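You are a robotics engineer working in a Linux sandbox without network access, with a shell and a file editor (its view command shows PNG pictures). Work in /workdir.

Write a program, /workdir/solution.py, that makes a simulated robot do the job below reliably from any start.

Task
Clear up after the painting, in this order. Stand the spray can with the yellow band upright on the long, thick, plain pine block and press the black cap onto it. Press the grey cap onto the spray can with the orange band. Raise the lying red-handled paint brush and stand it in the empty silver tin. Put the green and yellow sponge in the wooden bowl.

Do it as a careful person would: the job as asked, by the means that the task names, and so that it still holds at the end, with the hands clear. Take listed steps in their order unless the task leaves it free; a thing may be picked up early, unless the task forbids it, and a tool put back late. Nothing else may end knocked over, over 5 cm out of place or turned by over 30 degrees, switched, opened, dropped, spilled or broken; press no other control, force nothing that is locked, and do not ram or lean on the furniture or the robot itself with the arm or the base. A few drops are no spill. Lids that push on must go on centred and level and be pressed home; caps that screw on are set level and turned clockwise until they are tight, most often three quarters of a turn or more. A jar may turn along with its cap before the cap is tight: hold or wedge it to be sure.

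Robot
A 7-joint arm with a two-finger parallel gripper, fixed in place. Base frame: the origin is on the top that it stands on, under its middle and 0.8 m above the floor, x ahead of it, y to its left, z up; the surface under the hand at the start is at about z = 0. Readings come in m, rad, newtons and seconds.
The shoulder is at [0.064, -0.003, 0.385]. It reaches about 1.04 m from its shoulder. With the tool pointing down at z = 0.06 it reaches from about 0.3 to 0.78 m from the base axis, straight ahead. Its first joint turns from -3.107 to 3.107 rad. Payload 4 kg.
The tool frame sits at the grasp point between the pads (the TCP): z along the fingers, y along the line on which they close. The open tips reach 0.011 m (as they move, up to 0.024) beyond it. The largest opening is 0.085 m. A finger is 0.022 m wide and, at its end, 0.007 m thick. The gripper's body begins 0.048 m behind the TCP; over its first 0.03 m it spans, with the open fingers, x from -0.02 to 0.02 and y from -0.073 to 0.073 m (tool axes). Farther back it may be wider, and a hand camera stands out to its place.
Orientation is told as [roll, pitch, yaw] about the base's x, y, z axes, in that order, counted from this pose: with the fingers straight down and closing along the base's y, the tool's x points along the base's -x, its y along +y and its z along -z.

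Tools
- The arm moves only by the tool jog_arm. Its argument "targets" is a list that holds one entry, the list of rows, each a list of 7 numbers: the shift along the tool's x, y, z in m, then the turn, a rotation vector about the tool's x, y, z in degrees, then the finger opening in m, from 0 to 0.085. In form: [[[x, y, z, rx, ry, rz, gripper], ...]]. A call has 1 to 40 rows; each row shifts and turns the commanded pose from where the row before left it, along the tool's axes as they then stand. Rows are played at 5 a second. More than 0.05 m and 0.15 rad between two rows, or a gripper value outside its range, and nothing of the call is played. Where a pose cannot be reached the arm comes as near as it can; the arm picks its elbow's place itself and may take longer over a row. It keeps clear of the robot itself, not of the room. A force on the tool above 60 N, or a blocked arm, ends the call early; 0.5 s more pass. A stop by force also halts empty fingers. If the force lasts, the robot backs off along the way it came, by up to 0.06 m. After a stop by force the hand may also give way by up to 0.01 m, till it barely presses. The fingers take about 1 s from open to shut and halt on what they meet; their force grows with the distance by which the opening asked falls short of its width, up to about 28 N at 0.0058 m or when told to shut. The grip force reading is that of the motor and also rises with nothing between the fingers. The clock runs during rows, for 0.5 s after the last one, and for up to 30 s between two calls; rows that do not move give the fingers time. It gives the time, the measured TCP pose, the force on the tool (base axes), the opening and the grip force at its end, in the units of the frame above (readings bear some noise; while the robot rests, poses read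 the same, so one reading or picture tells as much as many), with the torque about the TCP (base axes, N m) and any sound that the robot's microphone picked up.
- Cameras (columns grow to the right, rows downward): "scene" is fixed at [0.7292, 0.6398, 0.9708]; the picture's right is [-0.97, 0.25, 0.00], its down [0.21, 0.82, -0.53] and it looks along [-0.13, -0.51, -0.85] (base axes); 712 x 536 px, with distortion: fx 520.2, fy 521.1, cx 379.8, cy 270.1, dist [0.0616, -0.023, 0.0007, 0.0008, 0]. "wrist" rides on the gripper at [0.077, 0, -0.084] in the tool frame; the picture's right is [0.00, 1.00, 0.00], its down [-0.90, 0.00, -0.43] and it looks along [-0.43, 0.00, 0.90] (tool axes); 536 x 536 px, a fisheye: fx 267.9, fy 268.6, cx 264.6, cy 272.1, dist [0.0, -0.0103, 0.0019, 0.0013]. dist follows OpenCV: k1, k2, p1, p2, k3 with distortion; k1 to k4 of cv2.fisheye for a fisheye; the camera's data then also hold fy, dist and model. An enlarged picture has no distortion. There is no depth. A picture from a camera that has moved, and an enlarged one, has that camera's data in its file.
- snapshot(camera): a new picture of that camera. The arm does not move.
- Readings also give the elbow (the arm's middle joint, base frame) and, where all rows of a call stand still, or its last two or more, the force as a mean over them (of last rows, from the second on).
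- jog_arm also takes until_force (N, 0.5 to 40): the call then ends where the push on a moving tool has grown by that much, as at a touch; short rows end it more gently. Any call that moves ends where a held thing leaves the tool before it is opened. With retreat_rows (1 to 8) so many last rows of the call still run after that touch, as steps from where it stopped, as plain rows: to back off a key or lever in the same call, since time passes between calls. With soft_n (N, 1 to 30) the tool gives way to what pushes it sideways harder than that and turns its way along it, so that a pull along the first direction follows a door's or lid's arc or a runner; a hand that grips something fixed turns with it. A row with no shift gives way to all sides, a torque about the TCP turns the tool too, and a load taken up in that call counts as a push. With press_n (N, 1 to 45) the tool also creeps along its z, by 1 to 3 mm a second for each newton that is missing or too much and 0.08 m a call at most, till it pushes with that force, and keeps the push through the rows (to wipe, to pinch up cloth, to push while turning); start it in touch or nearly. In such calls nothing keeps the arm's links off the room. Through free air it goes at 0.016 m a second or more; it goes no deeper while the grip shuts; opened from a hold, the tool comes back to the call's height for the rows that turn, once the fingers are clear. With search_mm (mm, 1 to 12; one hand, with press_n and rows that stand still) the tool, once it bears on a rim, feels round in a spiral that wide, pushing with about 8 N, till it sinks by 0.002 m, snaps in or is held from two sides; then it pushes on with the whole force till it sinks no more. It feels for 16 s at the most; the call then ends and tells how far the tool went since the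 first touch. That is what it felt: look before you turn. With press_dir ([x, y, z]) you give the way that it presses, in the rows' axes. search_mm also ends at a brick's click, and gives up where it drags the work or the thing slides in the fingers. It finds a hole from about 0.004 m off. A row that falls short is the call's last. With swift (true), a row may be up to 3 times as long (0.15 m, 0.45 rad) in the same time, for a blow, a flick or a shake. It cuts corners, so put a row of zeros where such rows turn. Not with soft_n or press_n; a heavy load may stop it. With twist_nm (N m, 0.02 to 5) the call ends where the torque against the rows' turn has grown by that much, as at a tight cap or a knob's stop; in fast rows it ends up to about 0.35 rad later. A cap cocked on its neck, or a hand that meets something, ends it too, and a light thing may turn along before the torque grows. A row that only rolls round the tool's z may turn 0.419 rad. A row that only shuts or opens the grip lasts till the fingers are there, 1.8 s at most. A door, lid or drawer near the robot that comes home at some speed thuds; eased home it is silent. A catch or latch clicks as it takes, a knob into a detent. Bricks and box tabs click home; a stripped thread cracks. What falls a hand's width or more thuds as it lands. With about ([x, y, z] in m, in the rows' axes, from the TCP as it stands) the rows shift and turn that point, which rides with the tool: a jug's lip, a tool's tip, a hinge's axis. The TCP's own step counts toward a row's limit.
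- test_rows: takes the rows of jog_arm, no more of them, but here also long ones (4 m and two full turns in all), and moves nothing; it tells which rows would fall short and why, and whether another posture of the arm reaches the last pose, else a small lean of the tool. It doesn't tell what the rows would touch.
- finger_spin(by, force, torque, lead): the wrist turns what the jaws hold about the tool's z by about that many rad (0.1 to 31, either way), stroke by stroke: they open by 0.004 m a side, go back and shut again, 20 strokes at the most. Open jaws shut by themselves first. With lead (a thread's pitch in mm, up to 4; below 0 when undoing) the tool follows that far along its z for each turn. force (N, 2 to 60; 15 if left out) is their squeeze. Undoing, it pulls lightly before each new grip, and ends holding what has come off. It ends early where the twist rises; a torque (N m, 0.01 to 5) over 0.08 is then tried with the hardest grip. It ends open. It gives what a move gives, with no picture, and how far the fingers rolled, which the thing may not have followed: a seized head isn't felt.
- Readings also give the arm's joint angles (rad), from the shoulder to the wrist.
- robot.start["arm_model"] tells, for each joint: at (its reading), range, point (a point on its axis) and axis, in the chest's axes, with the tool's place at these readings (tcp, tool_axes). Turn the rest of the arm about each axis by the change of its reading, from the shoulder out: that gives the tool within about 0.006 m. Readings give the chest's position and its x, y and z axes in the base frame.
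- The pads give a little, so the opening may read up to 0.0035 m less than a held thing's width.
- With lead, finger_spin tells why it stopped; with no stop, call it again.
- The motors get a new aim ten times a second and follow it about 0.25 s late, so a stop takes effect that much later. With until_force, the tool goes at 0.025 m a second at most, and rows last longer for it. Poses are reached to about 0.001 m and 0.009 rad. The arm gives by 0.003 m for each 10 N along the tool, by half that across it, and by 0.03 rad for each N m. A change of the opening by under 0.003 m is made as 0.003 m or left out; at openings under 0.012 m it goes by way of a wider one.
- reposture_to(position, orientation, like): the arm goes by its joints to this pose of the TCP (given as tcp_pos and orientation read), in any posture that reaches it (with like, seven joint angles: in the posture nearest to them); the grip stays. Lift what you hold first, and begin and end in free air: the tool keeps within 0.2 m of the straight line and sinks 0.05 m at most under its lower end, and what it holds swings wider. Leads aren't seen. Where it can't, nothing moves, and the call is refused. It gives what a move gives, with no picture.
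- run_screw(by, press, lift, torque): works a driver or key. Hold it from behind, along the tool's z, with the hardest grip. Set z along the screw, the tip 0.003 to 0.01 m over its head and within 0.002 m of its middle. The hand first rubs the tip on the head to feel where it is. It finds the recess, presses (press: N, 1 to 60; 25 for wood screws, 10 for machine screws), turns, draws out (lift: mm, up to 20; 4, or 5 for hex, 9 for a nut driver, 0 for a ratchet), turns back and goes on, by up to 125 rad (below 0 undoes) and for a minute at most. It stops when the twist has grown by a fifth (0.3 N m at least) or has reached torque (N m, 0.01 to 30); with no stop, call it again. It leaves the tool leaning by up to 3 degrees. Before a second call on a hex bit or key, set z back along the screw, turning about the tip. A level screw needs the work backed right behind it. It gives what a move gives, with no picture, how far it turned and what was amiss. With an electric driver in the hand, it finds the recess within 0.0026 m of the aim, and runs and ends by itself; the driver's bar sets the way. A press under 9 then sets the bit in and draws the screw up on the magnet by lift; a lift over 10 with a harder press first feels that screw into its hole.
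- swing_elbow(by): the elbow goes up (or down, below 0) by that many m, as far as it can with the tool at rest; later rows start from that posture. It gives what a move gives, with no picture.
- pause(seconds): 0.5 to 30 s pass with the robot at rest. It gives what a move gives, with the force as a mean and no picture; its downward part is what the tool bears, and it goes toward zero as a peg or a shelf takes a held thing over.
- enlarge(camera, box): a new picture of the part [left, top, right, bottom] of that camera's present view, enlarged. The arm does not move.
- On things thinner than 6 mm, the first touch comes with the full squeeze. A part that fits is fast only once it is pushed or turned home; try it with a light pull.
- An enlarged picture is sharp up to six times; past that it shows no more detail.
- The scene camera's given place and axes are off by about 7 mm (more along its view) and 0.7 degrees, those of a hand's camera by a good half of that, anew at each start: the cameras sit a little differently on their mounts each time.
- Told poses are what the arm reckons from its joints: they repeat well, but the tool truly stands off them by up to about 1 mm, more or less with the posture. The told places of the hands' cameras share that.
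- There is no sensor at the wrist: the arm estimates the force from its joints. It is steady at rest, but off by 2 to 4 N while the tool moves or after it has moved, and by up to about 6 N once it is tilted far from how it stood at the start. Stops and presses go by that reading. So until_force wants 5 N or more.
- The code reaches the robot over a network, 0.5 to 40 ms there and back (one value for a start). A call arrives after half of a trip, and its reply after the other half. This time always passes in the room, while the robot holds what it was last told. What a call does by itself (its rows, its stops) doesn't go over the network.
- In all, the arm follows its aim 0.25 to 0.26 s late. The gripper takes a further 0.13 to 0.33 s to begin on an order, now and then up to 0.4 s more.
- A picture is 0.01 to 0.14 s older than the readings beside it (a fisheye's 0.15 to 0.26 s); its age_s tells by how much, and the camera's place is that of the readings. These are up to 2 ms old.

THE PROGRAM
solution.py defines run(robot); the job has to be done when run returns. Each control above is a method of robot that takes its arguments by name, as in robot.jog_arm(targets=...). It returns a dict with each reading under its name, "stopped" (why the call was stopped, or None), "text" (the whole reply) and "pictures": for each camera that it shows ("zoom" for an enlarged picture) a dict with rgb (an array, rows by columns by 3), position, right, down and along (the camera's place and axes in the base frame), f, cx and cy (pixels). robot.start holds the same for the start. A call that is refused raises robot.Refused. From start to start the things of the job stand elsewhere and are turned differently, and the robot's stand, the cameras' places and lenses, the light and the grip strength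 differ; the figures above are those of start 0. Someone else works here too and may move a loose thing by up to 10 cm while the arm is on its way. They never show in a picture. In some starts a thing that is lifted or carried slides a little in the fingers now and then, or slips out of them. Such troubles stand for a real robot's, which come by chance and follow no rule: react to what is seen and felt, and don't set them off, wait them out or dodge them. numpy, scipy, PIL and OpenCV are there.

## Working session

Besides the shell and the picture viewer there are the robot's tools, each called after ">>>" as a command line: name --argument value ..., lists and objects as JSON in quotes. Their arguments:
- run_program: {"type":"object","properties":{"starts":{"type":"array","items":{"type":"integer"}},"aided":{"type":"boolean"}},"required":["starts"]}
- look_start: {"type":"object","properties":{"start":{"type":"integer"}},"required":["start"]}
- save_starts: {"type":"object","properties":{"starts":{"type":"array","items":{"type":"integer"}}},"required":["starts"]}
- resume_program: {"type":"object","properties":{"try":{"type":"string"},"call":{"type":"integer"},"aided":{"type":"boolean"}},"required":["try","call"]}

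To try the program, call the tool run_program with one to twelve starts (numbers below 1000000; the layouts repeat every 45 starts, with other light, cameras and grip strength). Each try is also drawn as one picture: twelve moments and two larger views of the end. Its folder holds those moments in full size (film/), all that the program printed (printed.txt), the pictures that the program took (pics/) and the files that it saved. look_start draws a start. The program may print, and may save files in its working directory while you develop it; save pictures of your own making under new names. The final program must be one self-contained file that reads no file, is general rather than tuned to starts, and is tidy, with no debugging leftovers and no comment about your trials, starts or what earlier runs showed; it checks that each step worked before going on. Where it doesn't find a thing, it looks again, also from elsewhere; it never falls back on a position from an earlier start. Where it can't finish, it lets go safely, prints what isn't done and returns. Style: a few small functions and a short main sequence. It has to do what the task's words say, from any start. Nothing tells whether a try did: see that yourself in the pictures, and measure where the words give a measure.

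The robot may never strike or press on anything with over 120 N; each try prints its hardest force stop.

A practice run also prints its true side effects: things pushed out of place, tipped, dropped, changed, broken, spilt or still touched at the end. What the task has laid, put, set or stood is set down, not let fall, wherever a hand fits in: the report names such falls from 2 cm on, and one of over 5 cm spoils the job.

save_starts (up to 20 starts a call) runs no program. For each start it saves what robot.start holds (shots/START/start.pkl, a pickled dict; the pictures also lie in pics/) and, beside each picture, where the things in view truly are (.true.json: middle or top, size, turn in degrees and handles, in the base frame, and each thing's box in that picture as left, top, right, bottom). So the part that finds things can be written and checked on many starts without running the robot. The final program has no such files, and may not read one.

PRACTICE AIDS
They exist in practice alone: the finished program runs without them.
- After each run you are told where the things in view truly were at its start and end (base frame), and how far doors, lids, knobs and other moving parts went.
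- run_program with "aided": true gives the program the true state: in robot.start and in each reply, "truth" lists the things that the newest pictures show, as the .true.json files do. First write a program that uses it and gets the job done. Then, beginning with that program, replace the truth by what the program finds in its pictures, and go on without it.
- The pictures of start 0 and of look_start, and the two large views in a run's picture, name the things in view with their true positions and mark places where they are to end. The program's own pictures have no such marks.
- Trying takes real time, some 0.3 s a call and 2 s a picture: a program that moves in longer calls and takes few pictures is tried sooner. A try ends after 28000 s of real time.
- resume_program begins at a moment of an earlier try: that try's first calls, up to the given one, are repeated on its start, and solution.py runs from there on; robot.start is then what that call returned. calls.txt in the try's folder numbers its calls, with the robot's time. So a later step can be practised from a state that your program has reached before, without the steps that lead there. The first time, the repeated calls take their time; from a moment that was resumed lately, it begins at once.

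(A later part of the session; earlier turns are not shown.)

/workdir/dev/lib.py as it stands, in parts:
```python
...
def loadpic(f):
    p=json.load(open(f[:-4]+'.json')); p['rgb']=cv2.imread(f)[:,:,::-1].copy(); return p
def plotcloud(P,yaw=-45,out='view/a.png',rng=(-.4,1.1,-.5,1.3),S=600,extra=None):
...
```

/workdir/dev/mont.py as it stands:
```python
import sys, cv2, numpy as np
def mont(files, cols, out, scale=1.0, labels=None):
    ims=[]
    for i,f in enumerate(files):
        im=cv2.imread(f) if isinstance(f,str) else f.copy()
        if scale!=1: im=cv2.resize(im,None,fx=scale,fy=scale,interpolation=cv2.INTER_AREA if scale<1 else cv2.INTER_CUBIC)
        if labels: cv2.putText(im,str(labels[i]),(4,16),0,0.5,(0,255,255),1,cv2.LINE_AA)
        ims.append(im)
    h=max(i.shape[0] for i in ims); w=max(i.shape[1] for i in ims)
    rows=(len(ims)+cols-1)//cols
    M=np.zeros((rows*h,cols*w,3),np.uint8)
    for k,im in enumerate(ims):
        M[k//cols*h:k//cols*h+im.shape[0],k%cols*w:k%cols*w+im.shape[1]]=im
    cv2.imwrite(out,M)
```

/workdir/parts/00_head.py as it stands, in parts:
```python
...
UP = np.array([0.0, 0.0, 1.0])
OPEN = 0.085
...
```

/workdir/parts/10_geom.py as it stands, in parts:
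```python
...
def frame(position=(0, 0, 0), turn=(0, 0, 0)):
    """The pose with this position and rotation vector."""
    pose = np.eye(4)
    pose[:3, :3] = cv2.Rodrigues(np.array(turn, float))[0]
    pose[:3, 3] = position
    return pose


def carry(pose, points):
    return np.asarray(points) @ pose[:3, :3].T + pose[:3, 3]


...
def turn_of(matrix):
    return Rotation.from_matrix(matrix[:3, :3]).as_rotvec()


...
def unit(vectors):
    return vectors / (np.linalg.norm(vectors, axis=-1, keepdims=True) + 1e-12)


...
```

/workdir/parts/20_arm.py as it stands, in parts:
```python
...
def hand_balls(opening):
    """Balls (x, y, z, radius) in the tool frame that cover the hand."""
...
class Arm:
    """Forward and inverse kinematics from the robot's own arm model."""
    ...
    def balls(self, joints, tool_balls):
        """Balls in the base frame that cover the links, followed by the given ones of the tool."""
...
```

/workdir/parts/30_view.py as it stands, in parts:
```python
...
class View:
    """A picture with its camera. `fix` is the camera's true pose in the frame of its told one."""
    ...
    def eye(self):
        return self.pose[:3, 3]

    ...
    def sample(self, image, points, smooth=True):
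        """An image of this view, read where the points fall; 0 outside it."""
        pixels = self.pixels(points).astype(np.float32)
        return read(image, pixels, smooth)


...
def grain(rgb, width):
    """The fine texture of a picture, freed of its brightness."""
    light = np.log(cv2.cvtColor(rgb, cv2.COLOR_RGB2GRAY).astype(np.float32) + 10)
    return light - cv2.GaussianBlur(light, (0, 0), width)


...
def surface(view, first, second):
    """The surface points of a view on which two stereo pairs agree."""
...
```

View /workdir/view/a.png

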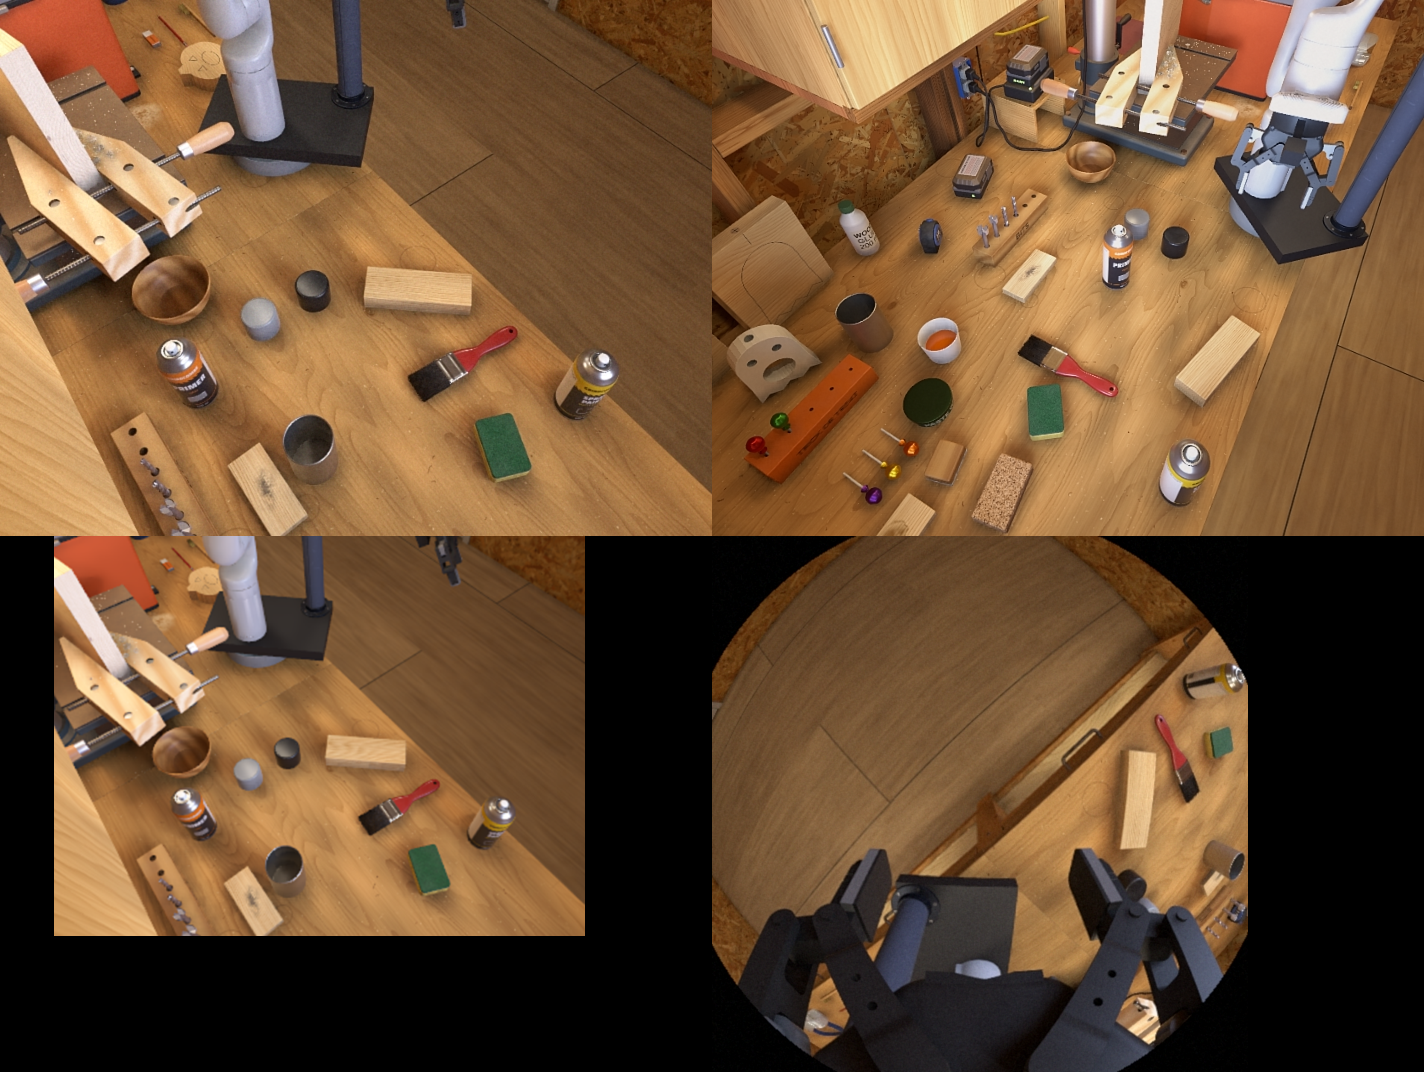

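```bash
cd /workdir && cat >> parts/30_view.py <<'E'


def bench_matches(views, middle):
    """For each two views, the rays (in camera axes) on which both see the same spots of the bench's grain."""
    step = 0.0015
    x, y = np.meshgrid(*[np.arange(-0.65, 0.65, step)] * 2)
    grid = np.stack([x, y, 0 * x], -1) + middle
    flats, masks = [], []
    for view in views:
        pixels = view.pixels(grid).astype(np.float32)
        steep = view.eye[2] > 0.55 * np.linalg.norm(grid - view.eye, axis=-1)
        masks.append(cv2.erode(cv2.remap(view.mask, pixels, None, cv2.INTER_NEAREST) * steep, np.ones((15, 15))))
        flat = cv2.GaussianBlur(grain(cv2.remap(view.rgb, pixels, None, cv2.INTER_CUBIC), 5), (0, 0), 1)
        flat /= np.sqrt(cv2.GaussianBlur(flat ** 2, (0, 0), 6) + 1e-5)
        flats.append(np.clip(128 + 50 * flat, 0, 255).astype(np.uint8))
    for i, j in itertools.combinations(range(len(views)), 2):
        here = np.argwhere((masks[i] & masks[j])[::20, ::20])[:, ::-1].astype(np.float32) * 20
        if len(here) >= 20:
            there, _, unlike = cv2.calcOpticalFlowPyrLK(flats[i], flats[j], here, None, winSize=(25, 25), maxLevel=2)
            back = cv2.calcOpticalFlowPyrLK(flats[j], flats[i], there, None, winSize=(25, 25), maxLevel=2)[0]
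            good = (np.hypot(*(back - here).T) < 0.5) & (np.hypot(*(there - here).T) < 20) & (unlike.ravel() < 26)
            yield [(view, unit(np.c_[spots[good] * step, np.zeros(good.sum())] + grid[0, 0] - view.eye)
                    @ view.pose[:3, :3]) for view, spots in ((views[i], here), (views[j], there))]


def calibrate(views, middle):
    """The errors of both cameras' told poses, such that all views agree on the bench top."""
    matches = list(bench_matches(views, middle))

    def fixes(x):
        return {"wrist": frame(x[:3], x[3:6]), "scene": frame(x[6:9], x[9:])}

    def landing(view, rays, fix):
        pose = view.told @ fix[view.camera]
        rays = rays @ pose[:3, :3].T
        return pose[:2, 3] - rays[:, :2] * pose[2, 3] / rays[:, 2:]

    def misses(x):
        fix = fixes(x)
        return np.concatenate([(landing(*a, fix) - landing(*b, fix)).ravel() for a, b in matches] + [0.1 * x])

    errors = np.zeros(12)
    for tolerance in (0.003, 0.0007):
        errors = least_squares(misses, errors, loss="cauchy", f_scale=tolerance).x
    return fixes(errors)
E
cat >> dev/lib.py <<'E'
import os
def surveys():
    out={}
    for f in sorted(glob.glob('/workdir/runs/*/survey.pkl')):
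        n=f.split('/')[-2]
        if int(n[:3])>=15 or n=='012_start1': out[int(n.split('start')[1])]=f
    return out
NAMES={'black spray paint can':'yellow can','gray primer spray can':'orange can','pine offcut':'block','paint brush':'brush','brush tin':'tin','sponge':'sponge','wooden candy bowl':'bowl'}
def truths(D):
    T={};lids=[]
    for d in [x for t in D['tri'] for x in t]+D['scenes']:
        for t in d['truth'] or []:
            if t['name'] in NAMES:
                yaw=np.radians(t.get('yaw',0))
                if t['name']=='sponge':
                    c=np.array(t['corners'])[:,:2];e=max((c[1]-c[0],c[2]-c[1]),key=np.linalg.norm);yaw=np.arctan2(e[1],e[0])
                T[NAMES[t['name']]]=np.array([*t['centre'][:2],yaw])
            if t['name']=='lid' and not any(np.hypot(*(np.array(t['centre'][:2])-l))<.02 for l in lids): lids.append(np.array(t['centre'][:2]))
    if len(lids)==2:
        b=T['block'][:2];lids.sort(key=lambda l:np.linalg.norm(l-b));T['black cap']=np.r_[lids[0],0];T['grey cap']=np.r_[lids[1],0]
    return T
def load(s,recal=False):
    f=surveys()[s];D=pickle.load(open(f,'rb'));arm=Arm(D['start']);sc=D['start']['pictures']['scene']
    mid=sc['position']-sc['along']*sc['position'][2]/sc['along'][2]
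    fix={'wrist':np.eye(4),'scene':np.eye(4)}
    mk=lambda d:View(d['pic'],d['cam'],fix[d['cam']],arm.balls(d['q'],hand_balls(OPEN)))
    if recal or not os.path.exists(f+'.fix'): pickle.dump(calibrate([mk(t[0]) for t in D['tri']]+[mk(d) for d in D['scenes'][-1:]],mid),open(f+'.fix','wb'))
    fix=pickle.load(open(f+'.fix','rb'))
    D.update(arm=arm,fix=fix,mid=mid,V=[[mk(d) for d in t] for t in D['tri']],S=[mk(d) for d in D['scenes']],T=truths(D))
    return D
E
python3 - <<'E'
import sys;sys.path.insert(0,'dev')
from lib import *
for s in surveys():
    t=time.time();D=load(s,True);print(s,round(time.time()-t,1),*[np.r_[F[:3,3]*1e3,np.degrees(turn_of(F))].round(1) for F in D['fix'].values()],len(D['T']))
A=load(10);B=load(13)
def tri(obs):
    return least_squares(lambda p:np.concatenate([v.pixels(p)-np.array(x) for v,x in obs]),np.array([0,0,.1]))
for n,a,b in [('FL',(363,156),(567,252)),('RL',(374,90),(655,235)),('FR',(190,143),(503,157)),('pole',(351,97),(635,226))]:
    r=tri([(A['S'][1],a),(B['S'][1],b)]);print(n,r.x,r.fun)
v=B['S'][1]
for z in (.1,.2,.3,.4): print(z,v.pixels(np.array([-.1,.13,z])))
E
```

```text
1 1.4 [ 1.8  5.  -9.  -0.1  0.1  0.2] [ 1.2 -0.8 -1.8 -0.2  0.4  0.1] 9
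2 1.8 [ 0.7  3.6  1.3 -0.1  0.4 -0.2] [ 5.2 -1.5 -4.4  0.   0.1  0.3] 9
0 1.3 [ 1.3  1.9  8.4  0.  -0.  -0.3] [-7.8  0.4  0.1 -0.2 -0.4  0.3] 9
10 1.6 [-0.6  1.8  1.8 -0.2  0.1  0.1] [ 4.5 -2.5  6.1  0.5 -0.7 -0.6] 9
13 1.3 [ 2.1  0.6  0.2 -0.2 -0.1 -0.2] [ 1.2 -5.3 -3.3 -0.5  0.2  0.3] 9
18 1.7 [ 5.6  2.  -3.2  0.3 -0.4 -0.1] [ 0.6 -2.5  8.3 -0.7  0.1 -0.3] 9
22 1.8 [ 1.7  1.  -3.3 -0.2  0.2 -0.5] [ 1.  -3.   7.5  0.3  0.3  0.3] 9
41 0.9 [ 1.9  2.2 -0.1 -0.2  0.5  0.2] [-0.2 -7.6 13.5  0.3 -0.7 -0.2] 9
44 1.8 [ 2.9  1.   2.6 -0.1 -0.4  0.1] [ 2.   1.1  9.1 -0.7 -0.2 -0.1] 9
FL [0.144 0.227 0.127] [-0.169 -0.741 -0.46   0.659]
RL [-0.08   0.219  0.104] [-0.331 -1.766 -0.956  1.496]
FR [ 0.116 -0.142  0.089] [-0.16  -0.839 -0.59   0.882]
pole [-0.073  0.168  0.084] [-0.274 -1.455 -0.814  1.267]
0.1 [637.706 208.863]
0.2 [656.916 175.57 ]
0.3 [679.33  136.878]
0.4 [705.78   91.342]
```

```bash
cd /workdir && python3 - <<'E'
import sys;sys.path.insert(0,'dev')
from lib import *
A=load(10);B=load(13)
def tri(obs):
    return least_squares(lambda p:np.concatenate([v.pixels(p)-np.array(x) for v,x in obs]),np.array([0,0,.1]))
W=A['V'][-2][0]
for n,a,b,c in [('FL',(363,156),(567,252),(306,343)),('RL',(374,90),(655,235),(183,338)),('pole',(351,97),(635,226),(203,368))]:
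    r=tri([(A['S'][1],a),(B['S'][1],b),(W,c)]);print(n,r.x,r.fun)
# stereo precision on the bench after calibration
P=[]
for t in B['V']:
    p=surface(*t);d=np.linalg.norm(p-t[0].eye,axis=1);p=p[d<.8];P.append(p);m=np.abs(p[:,2])<.02;print(len(p),np.percentile(p[m,2],[16,50,84])*1e3)
plotcloud(np.vstack(P),S=600)
E
```

```text
FL [0.123 0.222 0.1  ] [-0.647  0.924  3.647  5.28   1.144  4.661]
RL [-0.091  0.22   0.092] [ 0.519 -0.567  1.061  4.393  0.12   3.722]
pole [-0.058  0.174  0.098] [ 1.041 -1.655 -2.841  0.018 -0.943 -0.599]
27608 [-9.555  0.095 11.561]
19063 [-13.185  -3.364   8.007]
61209 [-9.282 -3.007  5.86 ]
50331 [-7.193 -1.321  9.056]
45267 [-12.1    -5.385   7.125]
34170 [-4.431 -0.158  7.299]
44150 [-12.667  -7.354   0.009]
59270 [-9.683 -4.349  4.801]
```

View /workdir/view/a.png

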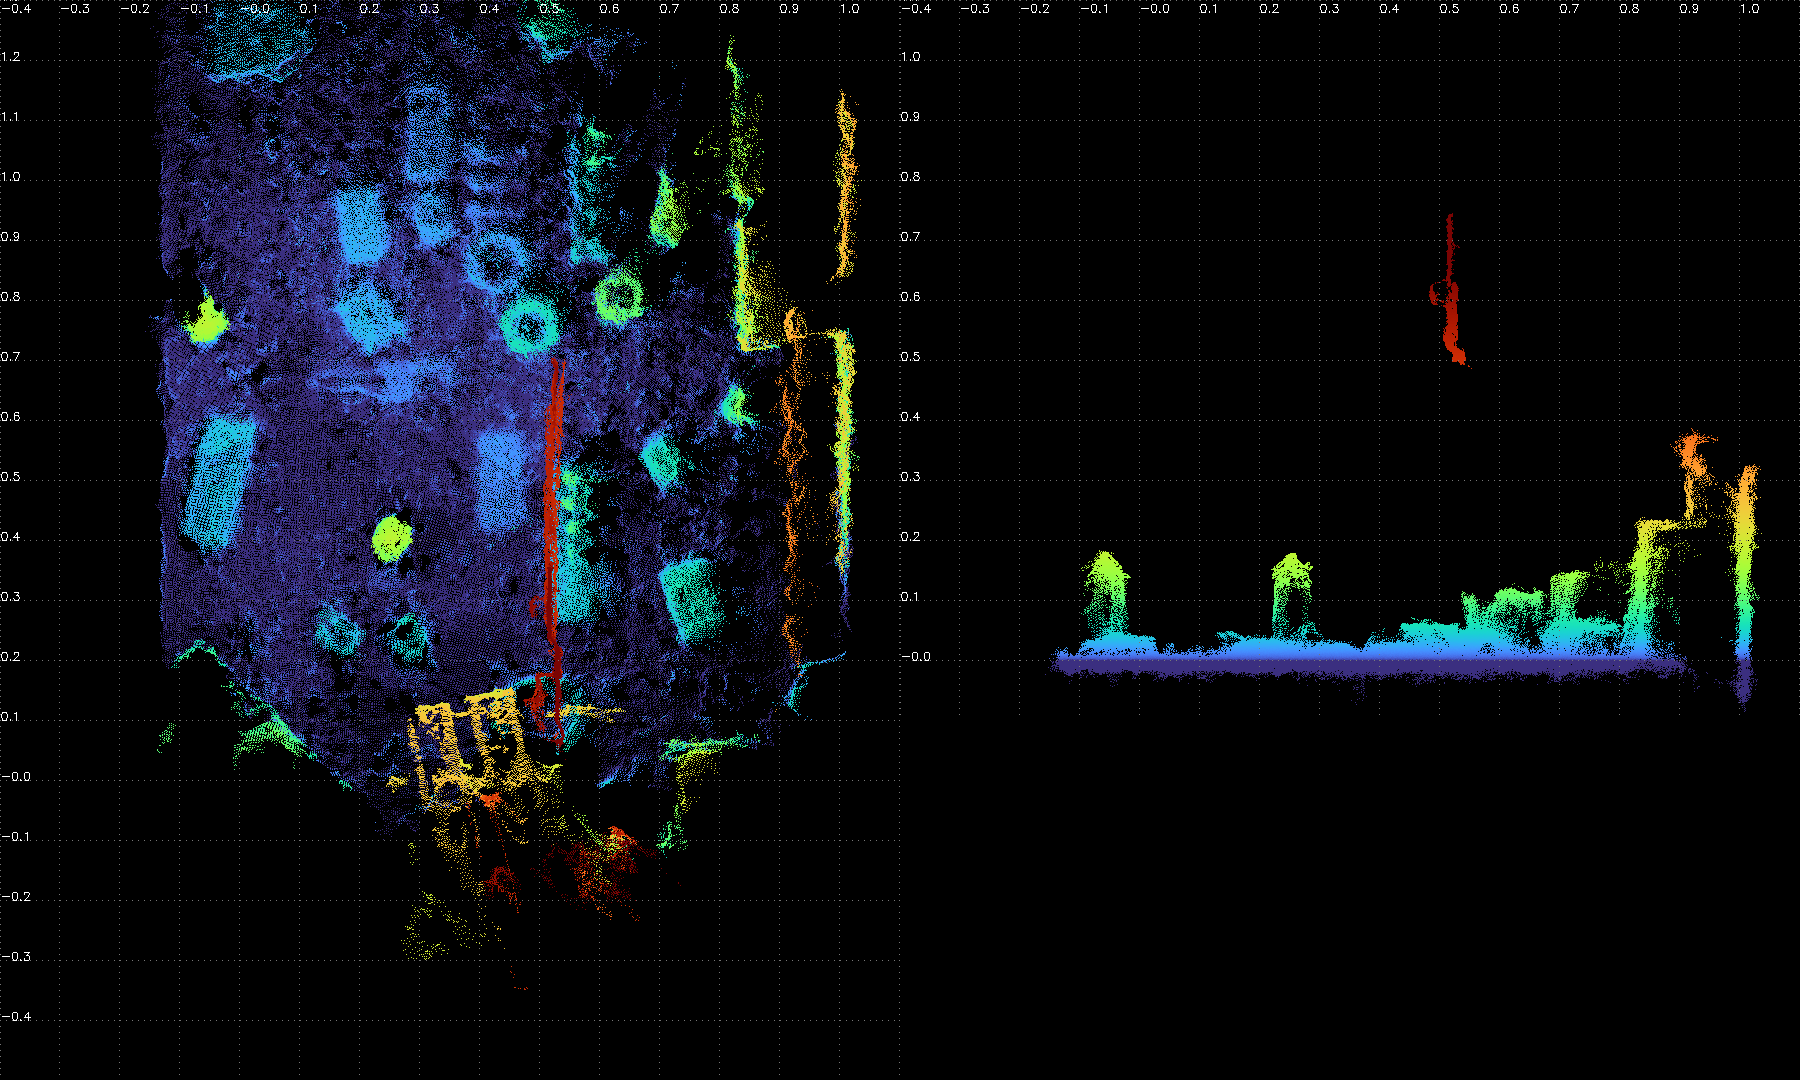

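```bash
cd /workdir && ls runs/*/pics/*zoom*.png | awk -F/ '{print $2}' | uniq -c; python3 - <<'E'
import sys;sys.path.insert(0,'dev')
from lib import *
F=sorted(glob.glob('runs/00[4-6]*/pics/*zoom*.png'))[:15]
mont([cv2.resize(cv2.imread(f),(380,int(380*cv2.imread(f).shape[0]/cv2.imread(f).shape[1])),interpolation=cv2.INTER_AREA) for f in F],5,'view/a.png',1,[f[5:8]+f[-13:-9] for f in F])
E
```

```text
      7 004_start0
      5 006_start0
      4 007_start0
      6 010_start0
      4 011_start0
```

View /workdir/view/a.png

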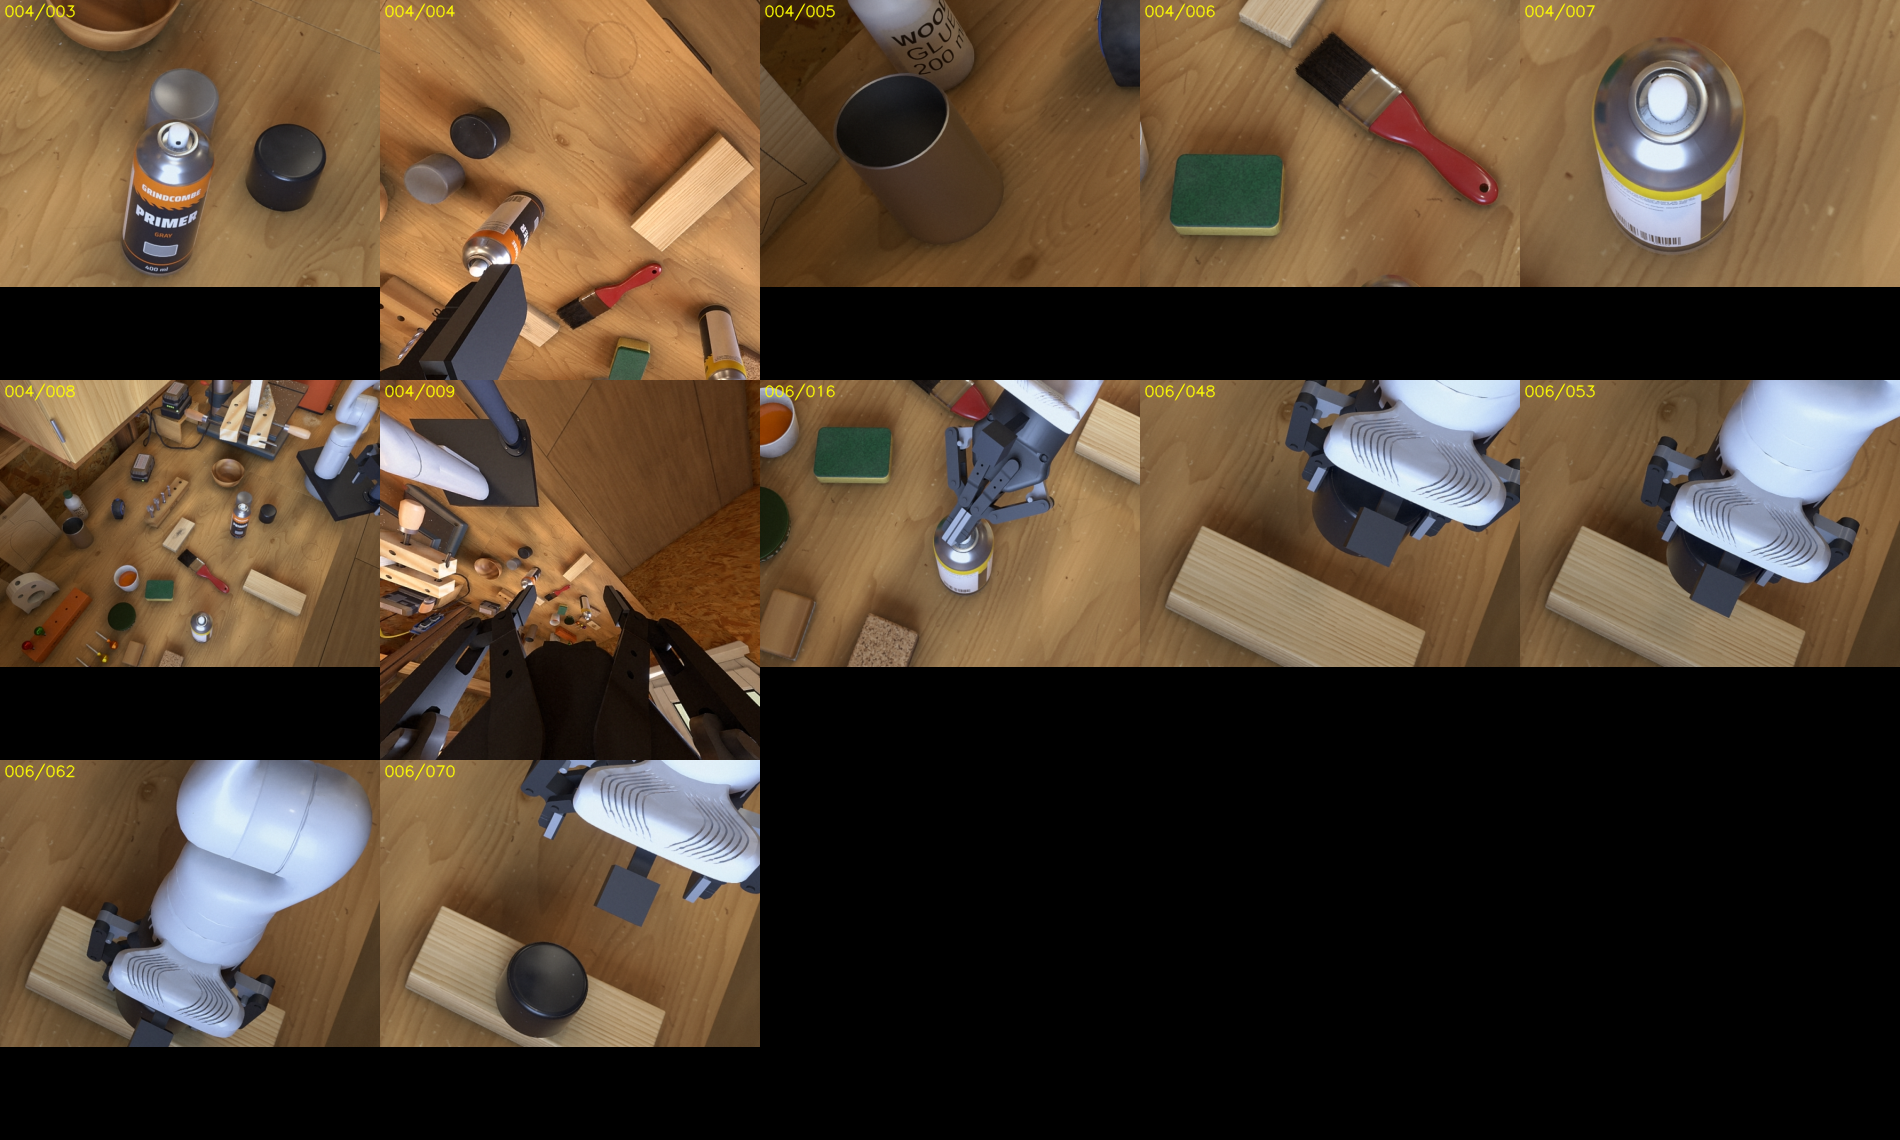

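```bash
cd /workdir && python3 - <<'E'
import sys;sys.path.insert(0,'dev')
from lib import *
D=load(0);T=D['T']
def Z(f): return View(loadpic(f),'scene',D['fix']['scene'])
def gridded(im,xs,ys,st):
    im=im[:,:,::-1].copy()
    for g in np.arange(-.2,.21,.01):
        x=int(round((g-xs[0])/st));y=int(round((ys[0]-g)/st))
        if 0<=x<im.shape[1]: im[::5,x]=(255,255,0);cv2.putText(im,f'{g*100:.0f}',(x-5,10),0,.35,(255,255,255))
        if 0<=y<im.shape[0]: im[y,::5]=(255,255,0);cv2.putText(im,f'{g*100:.0f}',(0,y),0,.35,(255,255,255))
    return im
v=Z('runs/004_start0/pics/006_zoom.png');st=.00025
xs=np.arange(-.12,.12,st);ys=np.arange(.04,-.04,-st);x,y=np.meshgrid(xs,ys)
P=frame([*T['brush'][:2],0],T['brush'][2]*UP)
a=gridded(v.sample(v.rgb,carry(P,np.stack([x,y,0*x+.0085],-1))),xs,ys,st)
P=frame([*T['sponge'][:2],0],T['sponge'][2]*UP)
b=gridded(v.sample(v.rgb,carry(P,np.stack([x,y,0*x+.032],-1))),xs,ys,st)
mont([a,b],2,'view/b.png')
# side views from low wrist pictures
I=[]
for s,name in [(10,'yellow can'),(22,'orange can'),(44,'tin'),(10,'bowl')]:
    E=load(s);c=np.r_[E['T'][name][:2],0]
    vs=[t[0] for t in E['V'] if t[0].sample(t[0].mask,c+np.array([[0,0,0],[0,0,.18 if 'can' in name else .08]]),False).all()]
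    v=min(vs,key=lambda v:v.eye[2]/np.linalg.norm(v.eye-c)+np.linalg.norm(v.eye-c));side=unit(np.cross(UP,v.eye-c))
    xs=np.arange(-.075,.075,.0004);ys=np.arange(.2,-.04,-.0004);x,y=np.meshgrid(xs,ys)
    I.append(gridded(v.sample(v.rgb,c+x[...,None]*side+y[...,None]*UP),xs,ys,.0004));print(name,v.eye-c)
mont(I,4,'view/a.png')
cv2.imwrite('view/a.png',np.vstack([cv2.imread('view/b.png'),cv2.copyMakeBorder(cv2.imread('view/a.png'),0,0,0,1920-cv2.imread('view/a.png').shape[1],0)]))
E
```

```text
yellow can [-0.247  0.004  0.413]
orange can [-0.083  0.397  0.504]
tin [-0.178  0.298  0.411]
bowl [-0.012  0.349  0.505]
```

View /workdir/view/a.png

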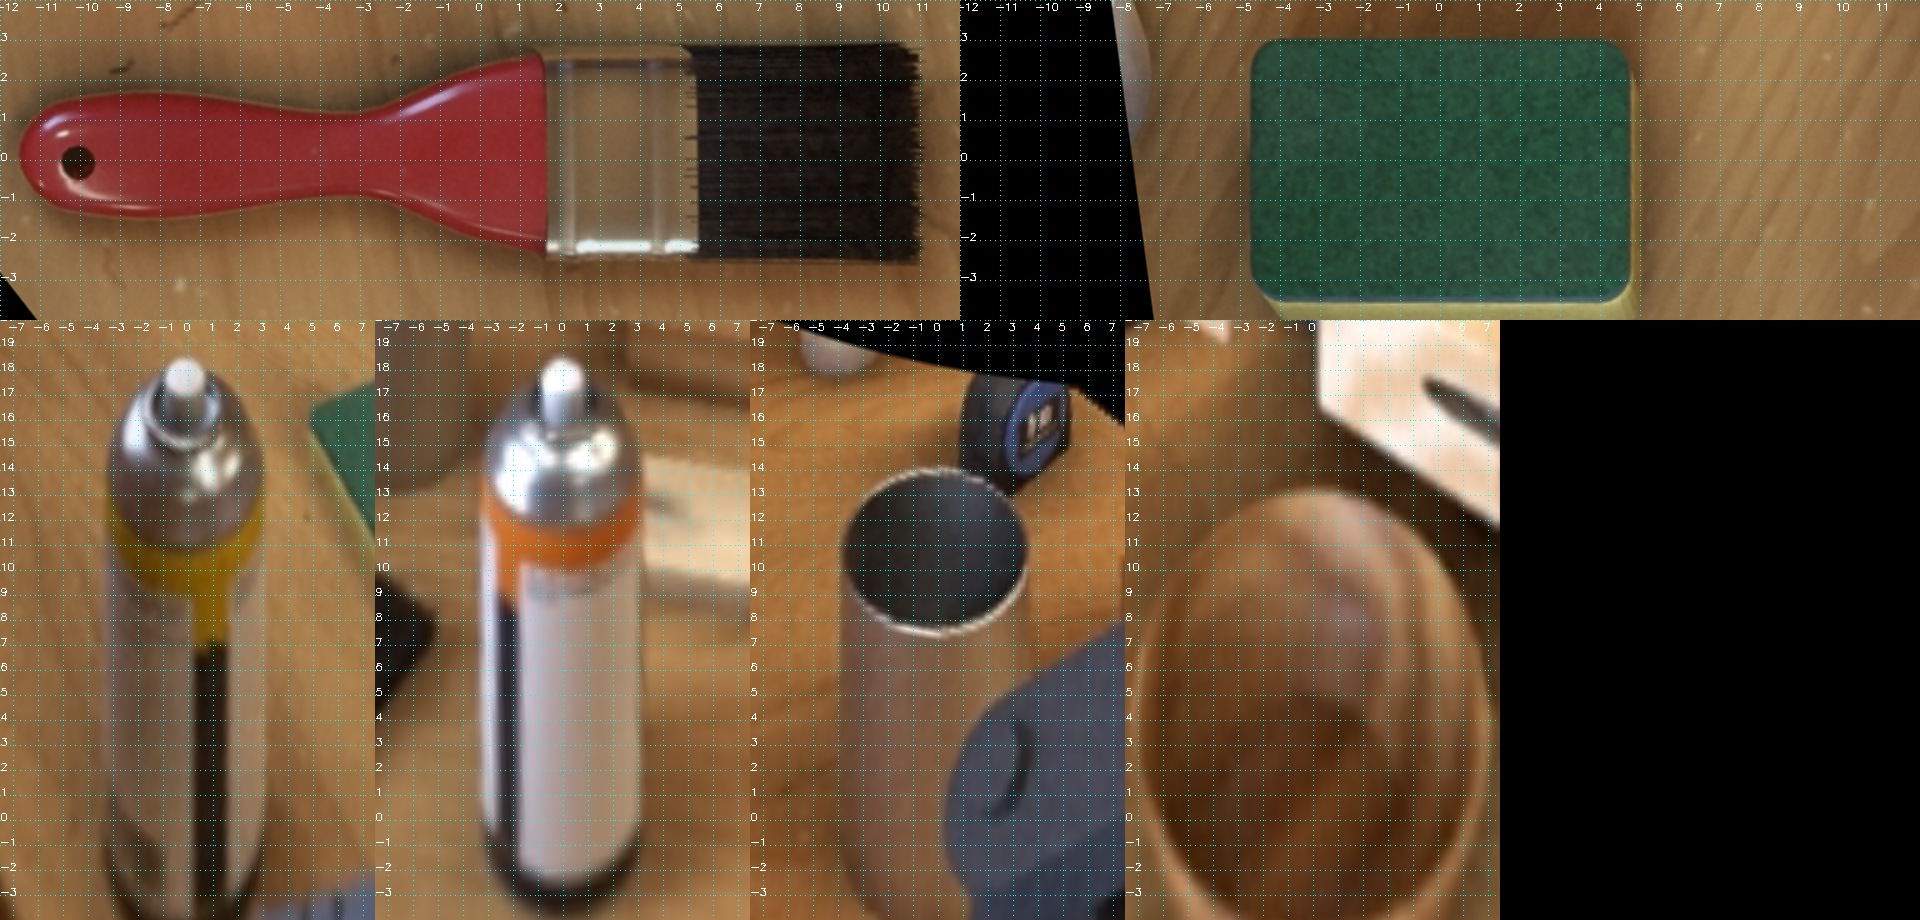

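```bash
cd /workdir && cat > parts/25_shape.py <<'E'
# ---------------------------------------------------------------- what the things look like

class Shape:
    """A solid made of stacked outlines, kept as samples of its painted faces and of the edges between them."""

    def __init__(self, rings, paint, symmetry):
        self.symmetry = symmetry
        self.height, self.radius = rings[..., 2].max(), np.hypot(rings[..., 0], rings[..., 1]).max()
        ahead = np.roll(rings, -1, axis=1)
        centres = (rings[:-1] + rings[1:] + ahead[:-1] + ahead[1:]) / 4
        normals = np.cross(ahead[1:] - rings[:-1], rings[1:] - ahead[:-1]) / 2
        self.faces, self.areas = centres.reshape(-1, 3), np.linalg.norm(normals, axis=-1).ravel()
        self.normals = unit(normals).reshape(-1, 3)
        self.paints = np.array([paint(*face) for face in self.faces])
        index = np.arange(len(self.faces)).reshape(centres.shape[:2])
        tails = np.vstack([rings[1:-1].reshape(-1, 3), ahead[:-1].reshape(-1, 3)])
        heads = np.vstack([ahead[1:-1].reshape(-1, 3), ahead[1:].reshape(-1, 3)])
        self.edges, self.tangents = (tails + heads) / 2, heads - tails
        self.lengths = np.linalg.norm(self.tangents, axis=1)
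        a, b = self.sides = np.array([np.r_[index[:-1].ravel(), index.ravel()],
                                      np.r_[index[1:].ravel(), np.roll(index, -1, axis=1).ravel()]])
        self.marked = (self.paints[a] != self.paints[b]) | (np.sum(self.normals[a] * self.normals[b], 1) < 0.3)


def lathe(profile):
    """A round shape from rows of radius, height and the paint from there up."""
    around = np.arange(24) * np.pi / 12
    rings = np.array([np.c_[r * np.cos(around), r * np.sin(around), np.full(24, z)] for r, z, _ in profile])
    middles = np.array([row[:2] for row in profile[:-1]]) / 2 + np.array([row[:2] for row in profile[1:]]) / 2
    return Shape(rings, lambda x, y, z: profile[np.argmin(np.hypot(*(middles - [np.hypot(x, y), z]).T))][2], 0)


def slab(outline, layers, paint, symmetry):
    """A flat shape from half its outline, as (x, half width), and layers, as (height, share of the width)."""
    x, y = np.vstack([np.array(outline) * [1, -1], outline[::-1]]).T
    return Shape(np.array([np.c_[x, y * share, np.full(len(x), z)] for z, share in layers]), paint, symmetry)


def can_shape(band):
    return lathe([(0, 0, ""), (0.033, 0, ""), (0.033, 0.025, ""), (0.033, 0.05, ""), (0.033, 0.075, ""),
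                  (0.033, 0.1, ""), (0.033, 0.13, band), (0.033, 0.145, ""), (0.0285, 0.155, ""), (0.016, 0.164, ""),
                  (0.007, 0.165, "white"), (0.007, 0.179, "white"), (0, 0.179, "")])


def cap_shape(paint):
    return lathe([(0, 0, paint), (0.033, 0, paint), (0.033, 0.016, paint), (0.033, 0.032, paint), (0.0325, 0.049, paint),
                  (0.029, 0.052, paint), (0.018, 0.052, paint), (0, 0.052, "")])


SHAPES = {
    "yellow can": can_shape("yellow"),
    "orange can": can_shape("orange"),
    "black cap": cap_shape("black"),
    "grey cap": cap_shape("grey"),
    "tin": lathe([(0, 0, ""), (0.0375, 0, ""), (0.0375, 0.037, ""), (0.0375, 0.074, ""), (0.0375, 0.11, "dark"),
                  (0.022, 0.11, "dark"), (0, 0.11, "")]),
    "bowl": lathe([(0, 0, "wood"), (0.035, 0, "wood"), (0.055, 0.016, "wood"), (0.066, 0.038, "wood"),
                   (0.069, 0.06, "wood"), (0.04, 0.06, "wood"), (0, 0.06, "")]),
    "block": slab([(-0.1, 0), (-0.1, 0.017), *[(x, 0.035) for x in np.linspace(-0.1, 0.1, 9)], (0.1, 0.017), (0.1, 0)],
                  [(0, 0), (0, 1), (0.038, 1), (0.038, 0.5), (0.038, 0)],
                  lambda x, y, z: "pine" if z > 0.03 else "", 2),
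    "sponge": slab([(-0.046, 0), (-0.046, 0.013), (-0.046, 0.026), (-0.041, 0.031), (-0.02, 0.031), (0, 0.031),
                    (0.02, 0.031), (0.041, 0.031), (0.046, 0.026), (0.046, 0.013), (0.046, 0)],
                   [(0, 0), (0, 1), (0.025, 1), (0.032, 1), (0.032, 0.5), (0.032, 0)],
                   lambda x, y, z: "green" if z > 0.025 else "foam", 2),
    "brush": slab([(-0.112, 0), (-0.108, 0.009), (-0.099, 0.013), (-0.083, 0.015), (-0.067, 0.014), (-0.05, 0.0118),
                   (-0.035, 0.01), (-0.022, 0.012), (-0.01, 0.017), (0.003, 0.0215), (0.016, 0.0245), (0.035, 0.025),
                   (0.054, 0.025), (0.072, 0.0255), (0.09, 0.026), (0.108, 0.0265), (0.109, 0.013), (0.109, 0)],
                  [(0.002, 0), (0.002, 0.6), (0.006, 1), (0.011, 1), (0.015, 0.6), (0.015, 0)],
                  lambda x, y, z: "red" if x < 0.016 else "" if x < 0.054 else "black", 1),
}
E
cat > dev/col0.py <<'E'
from lib import *
from collections import defaultdict
raw=defaultdict(list);rel=defaultdict(list);BEN=[]
def tone(rgb):
    l=np.log(rgb.astype(np.float32)+12);return np.stack([l.mean(-1),l[...,0]-l[...,1],l[...,1]-l[...,2]],-1)
for s in surveys():
    D=load(s)
    g=np.stack(np.meshgrid(np.arange(-.3,.3,.02),np.arange(-.3,.3,.02),[0]),-1).reshape(-1,3)+D['mid']
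    bs=[]
    for v in [t[0] for t in D['V']]+D['S']:
        t=tone(v.rgb);m=v.sample(v.mask,g,False)>0
        b=np.median(v.sample(t,g)[m],0);bs.append(b)
        for n,p in D['T'].items():
            S=SHAPES[n];P=frame([*p[:2],0],p[2]*UP);F=carry(P,S.faces);vis=(np.sum(unit(v.eye-F)*(S.normals@P[:3,:3].T),1)>.35)&(v.sample(v.mask,F,False)>0)&(S.areas>1e-6)
            for k in set(S.paints[vis])-{''}:
                c=v.sample(t,F[vis&(S.paints==k)]);c=c[np.random.randint(len(c),size=8)];kk=k+('*' if n=='brush' and k=='black' else '');raw[kk].append(c);rel[kk].append(c-b)
    print(s,np.median(bs[:-2],0),np.std(bs[:-2],0),bs[-1])
for k in raw:
    for R in (raw,rel):
        c=np.vstack(R[k]);q=np.percentile(c,[16,50,84],axis=0);print(f'{k:7}',q[1].round(2),((q[2]-q[0])/2).round(2),end='   ')
    print()
E
python3 dev/col0.py
```

```text
1 [4.889 0.295 0.433] [0.09  0.019 0.02 ] [4.785 0.253 0.414]
2 [4.844 0.322 0.47 ] [0.081 0.005 0.014] [4.925 0.319 0.458]
0 [4.743 0.324 0.454] [0.057 0.005 0.017] [4.722 0.242 0.398]
10 [4.766 0.286 0.439] [0.112 0.011 0.013] [4.751 0.306 0.456]
13 [5.101 0.16  0.362] [0.078 0.006 0.018] [4.932 0.278 0.448]
18 [4.918 0.264 0.424] [0.113 0.009 0.033] [4.83  0.255 0.439]
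22 [4.677 0.271 0.4  ] [0.099 0.009 0.026] [4.623 0.267 0.427]
41 [4.877 0.252 0.423] [0.083 0.011 0.02 ] [4.899 0.307 0.454]
44 [5.017 0.291 0.438] [0.043 0.008 0.015] [4.947 0.326 0.462]
white   [5.51 0.   0.  ] [0.2  0.04 0.04]   white   [ 0.63 -0.27 -0.43] [0.25 0.05 0.05]   
yellow  [4.42 0.32 1.31] [0.2  0.07 0.28]   yellow  [-0.41  0.05  0.88] [0.18 0.04 0.28]   
black*  [3.85 0.18 0.11] [0.3  0.08 0.16]   black*  [-1.03 -0.09 -0.31] [0.29 0.08 0.16]   
dark    [3.9  0.09 0.09] [0.22 0.07 0.09]   dark    [-0.97 -0.19 -0.34] [0.21 0.05 0.09]   
green   [ 4.38 -0.35  0.27] [0.16 0.14 0.06]   green   [-0.46 -0.64 -0.16] [0.12 0.14 0.05]   
wood    [4.64 0.38 0.42] [0.29 0.09 0.13]   wood    [-0.24  0.1  -0.01] [0.25 0.08 0.13]   
grey    [ 5.03  0.03 -0.02] [0.22 0.06 0.08]   grey    [ 0.14 -0.26 -0.45] [0.18 0.05 0.08]   
foam    [4.55 0.26 0.71] [0.21 0.07 0.13]   foam    [-0.29 -0.01  0.29] [0.18 0.07 0.14]   
black   [4.12 0.11 0.04] [0.32 0.11 0.15]   black   [-0.76 -0.19 -0.39] [0.29 0.09 0.14]   
pine    [5.24 0.16 0.28] [0.12 0.05 0.05]   pine    [ 0.39 -0.12 -0.16] [0.08 0.02 0.03]   
orange  [4.74 0.57 0.7 ] [0.29 0.13 0.19]   orange  [-0.15  0.27  0.28] [0.25 0.11 0.19]   
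red     [4.53 0.81 0.07] [0.26 0.27 0.12]   red     [-0.32  0.54 -0.36] [0.24 0.27 0.11]   
```

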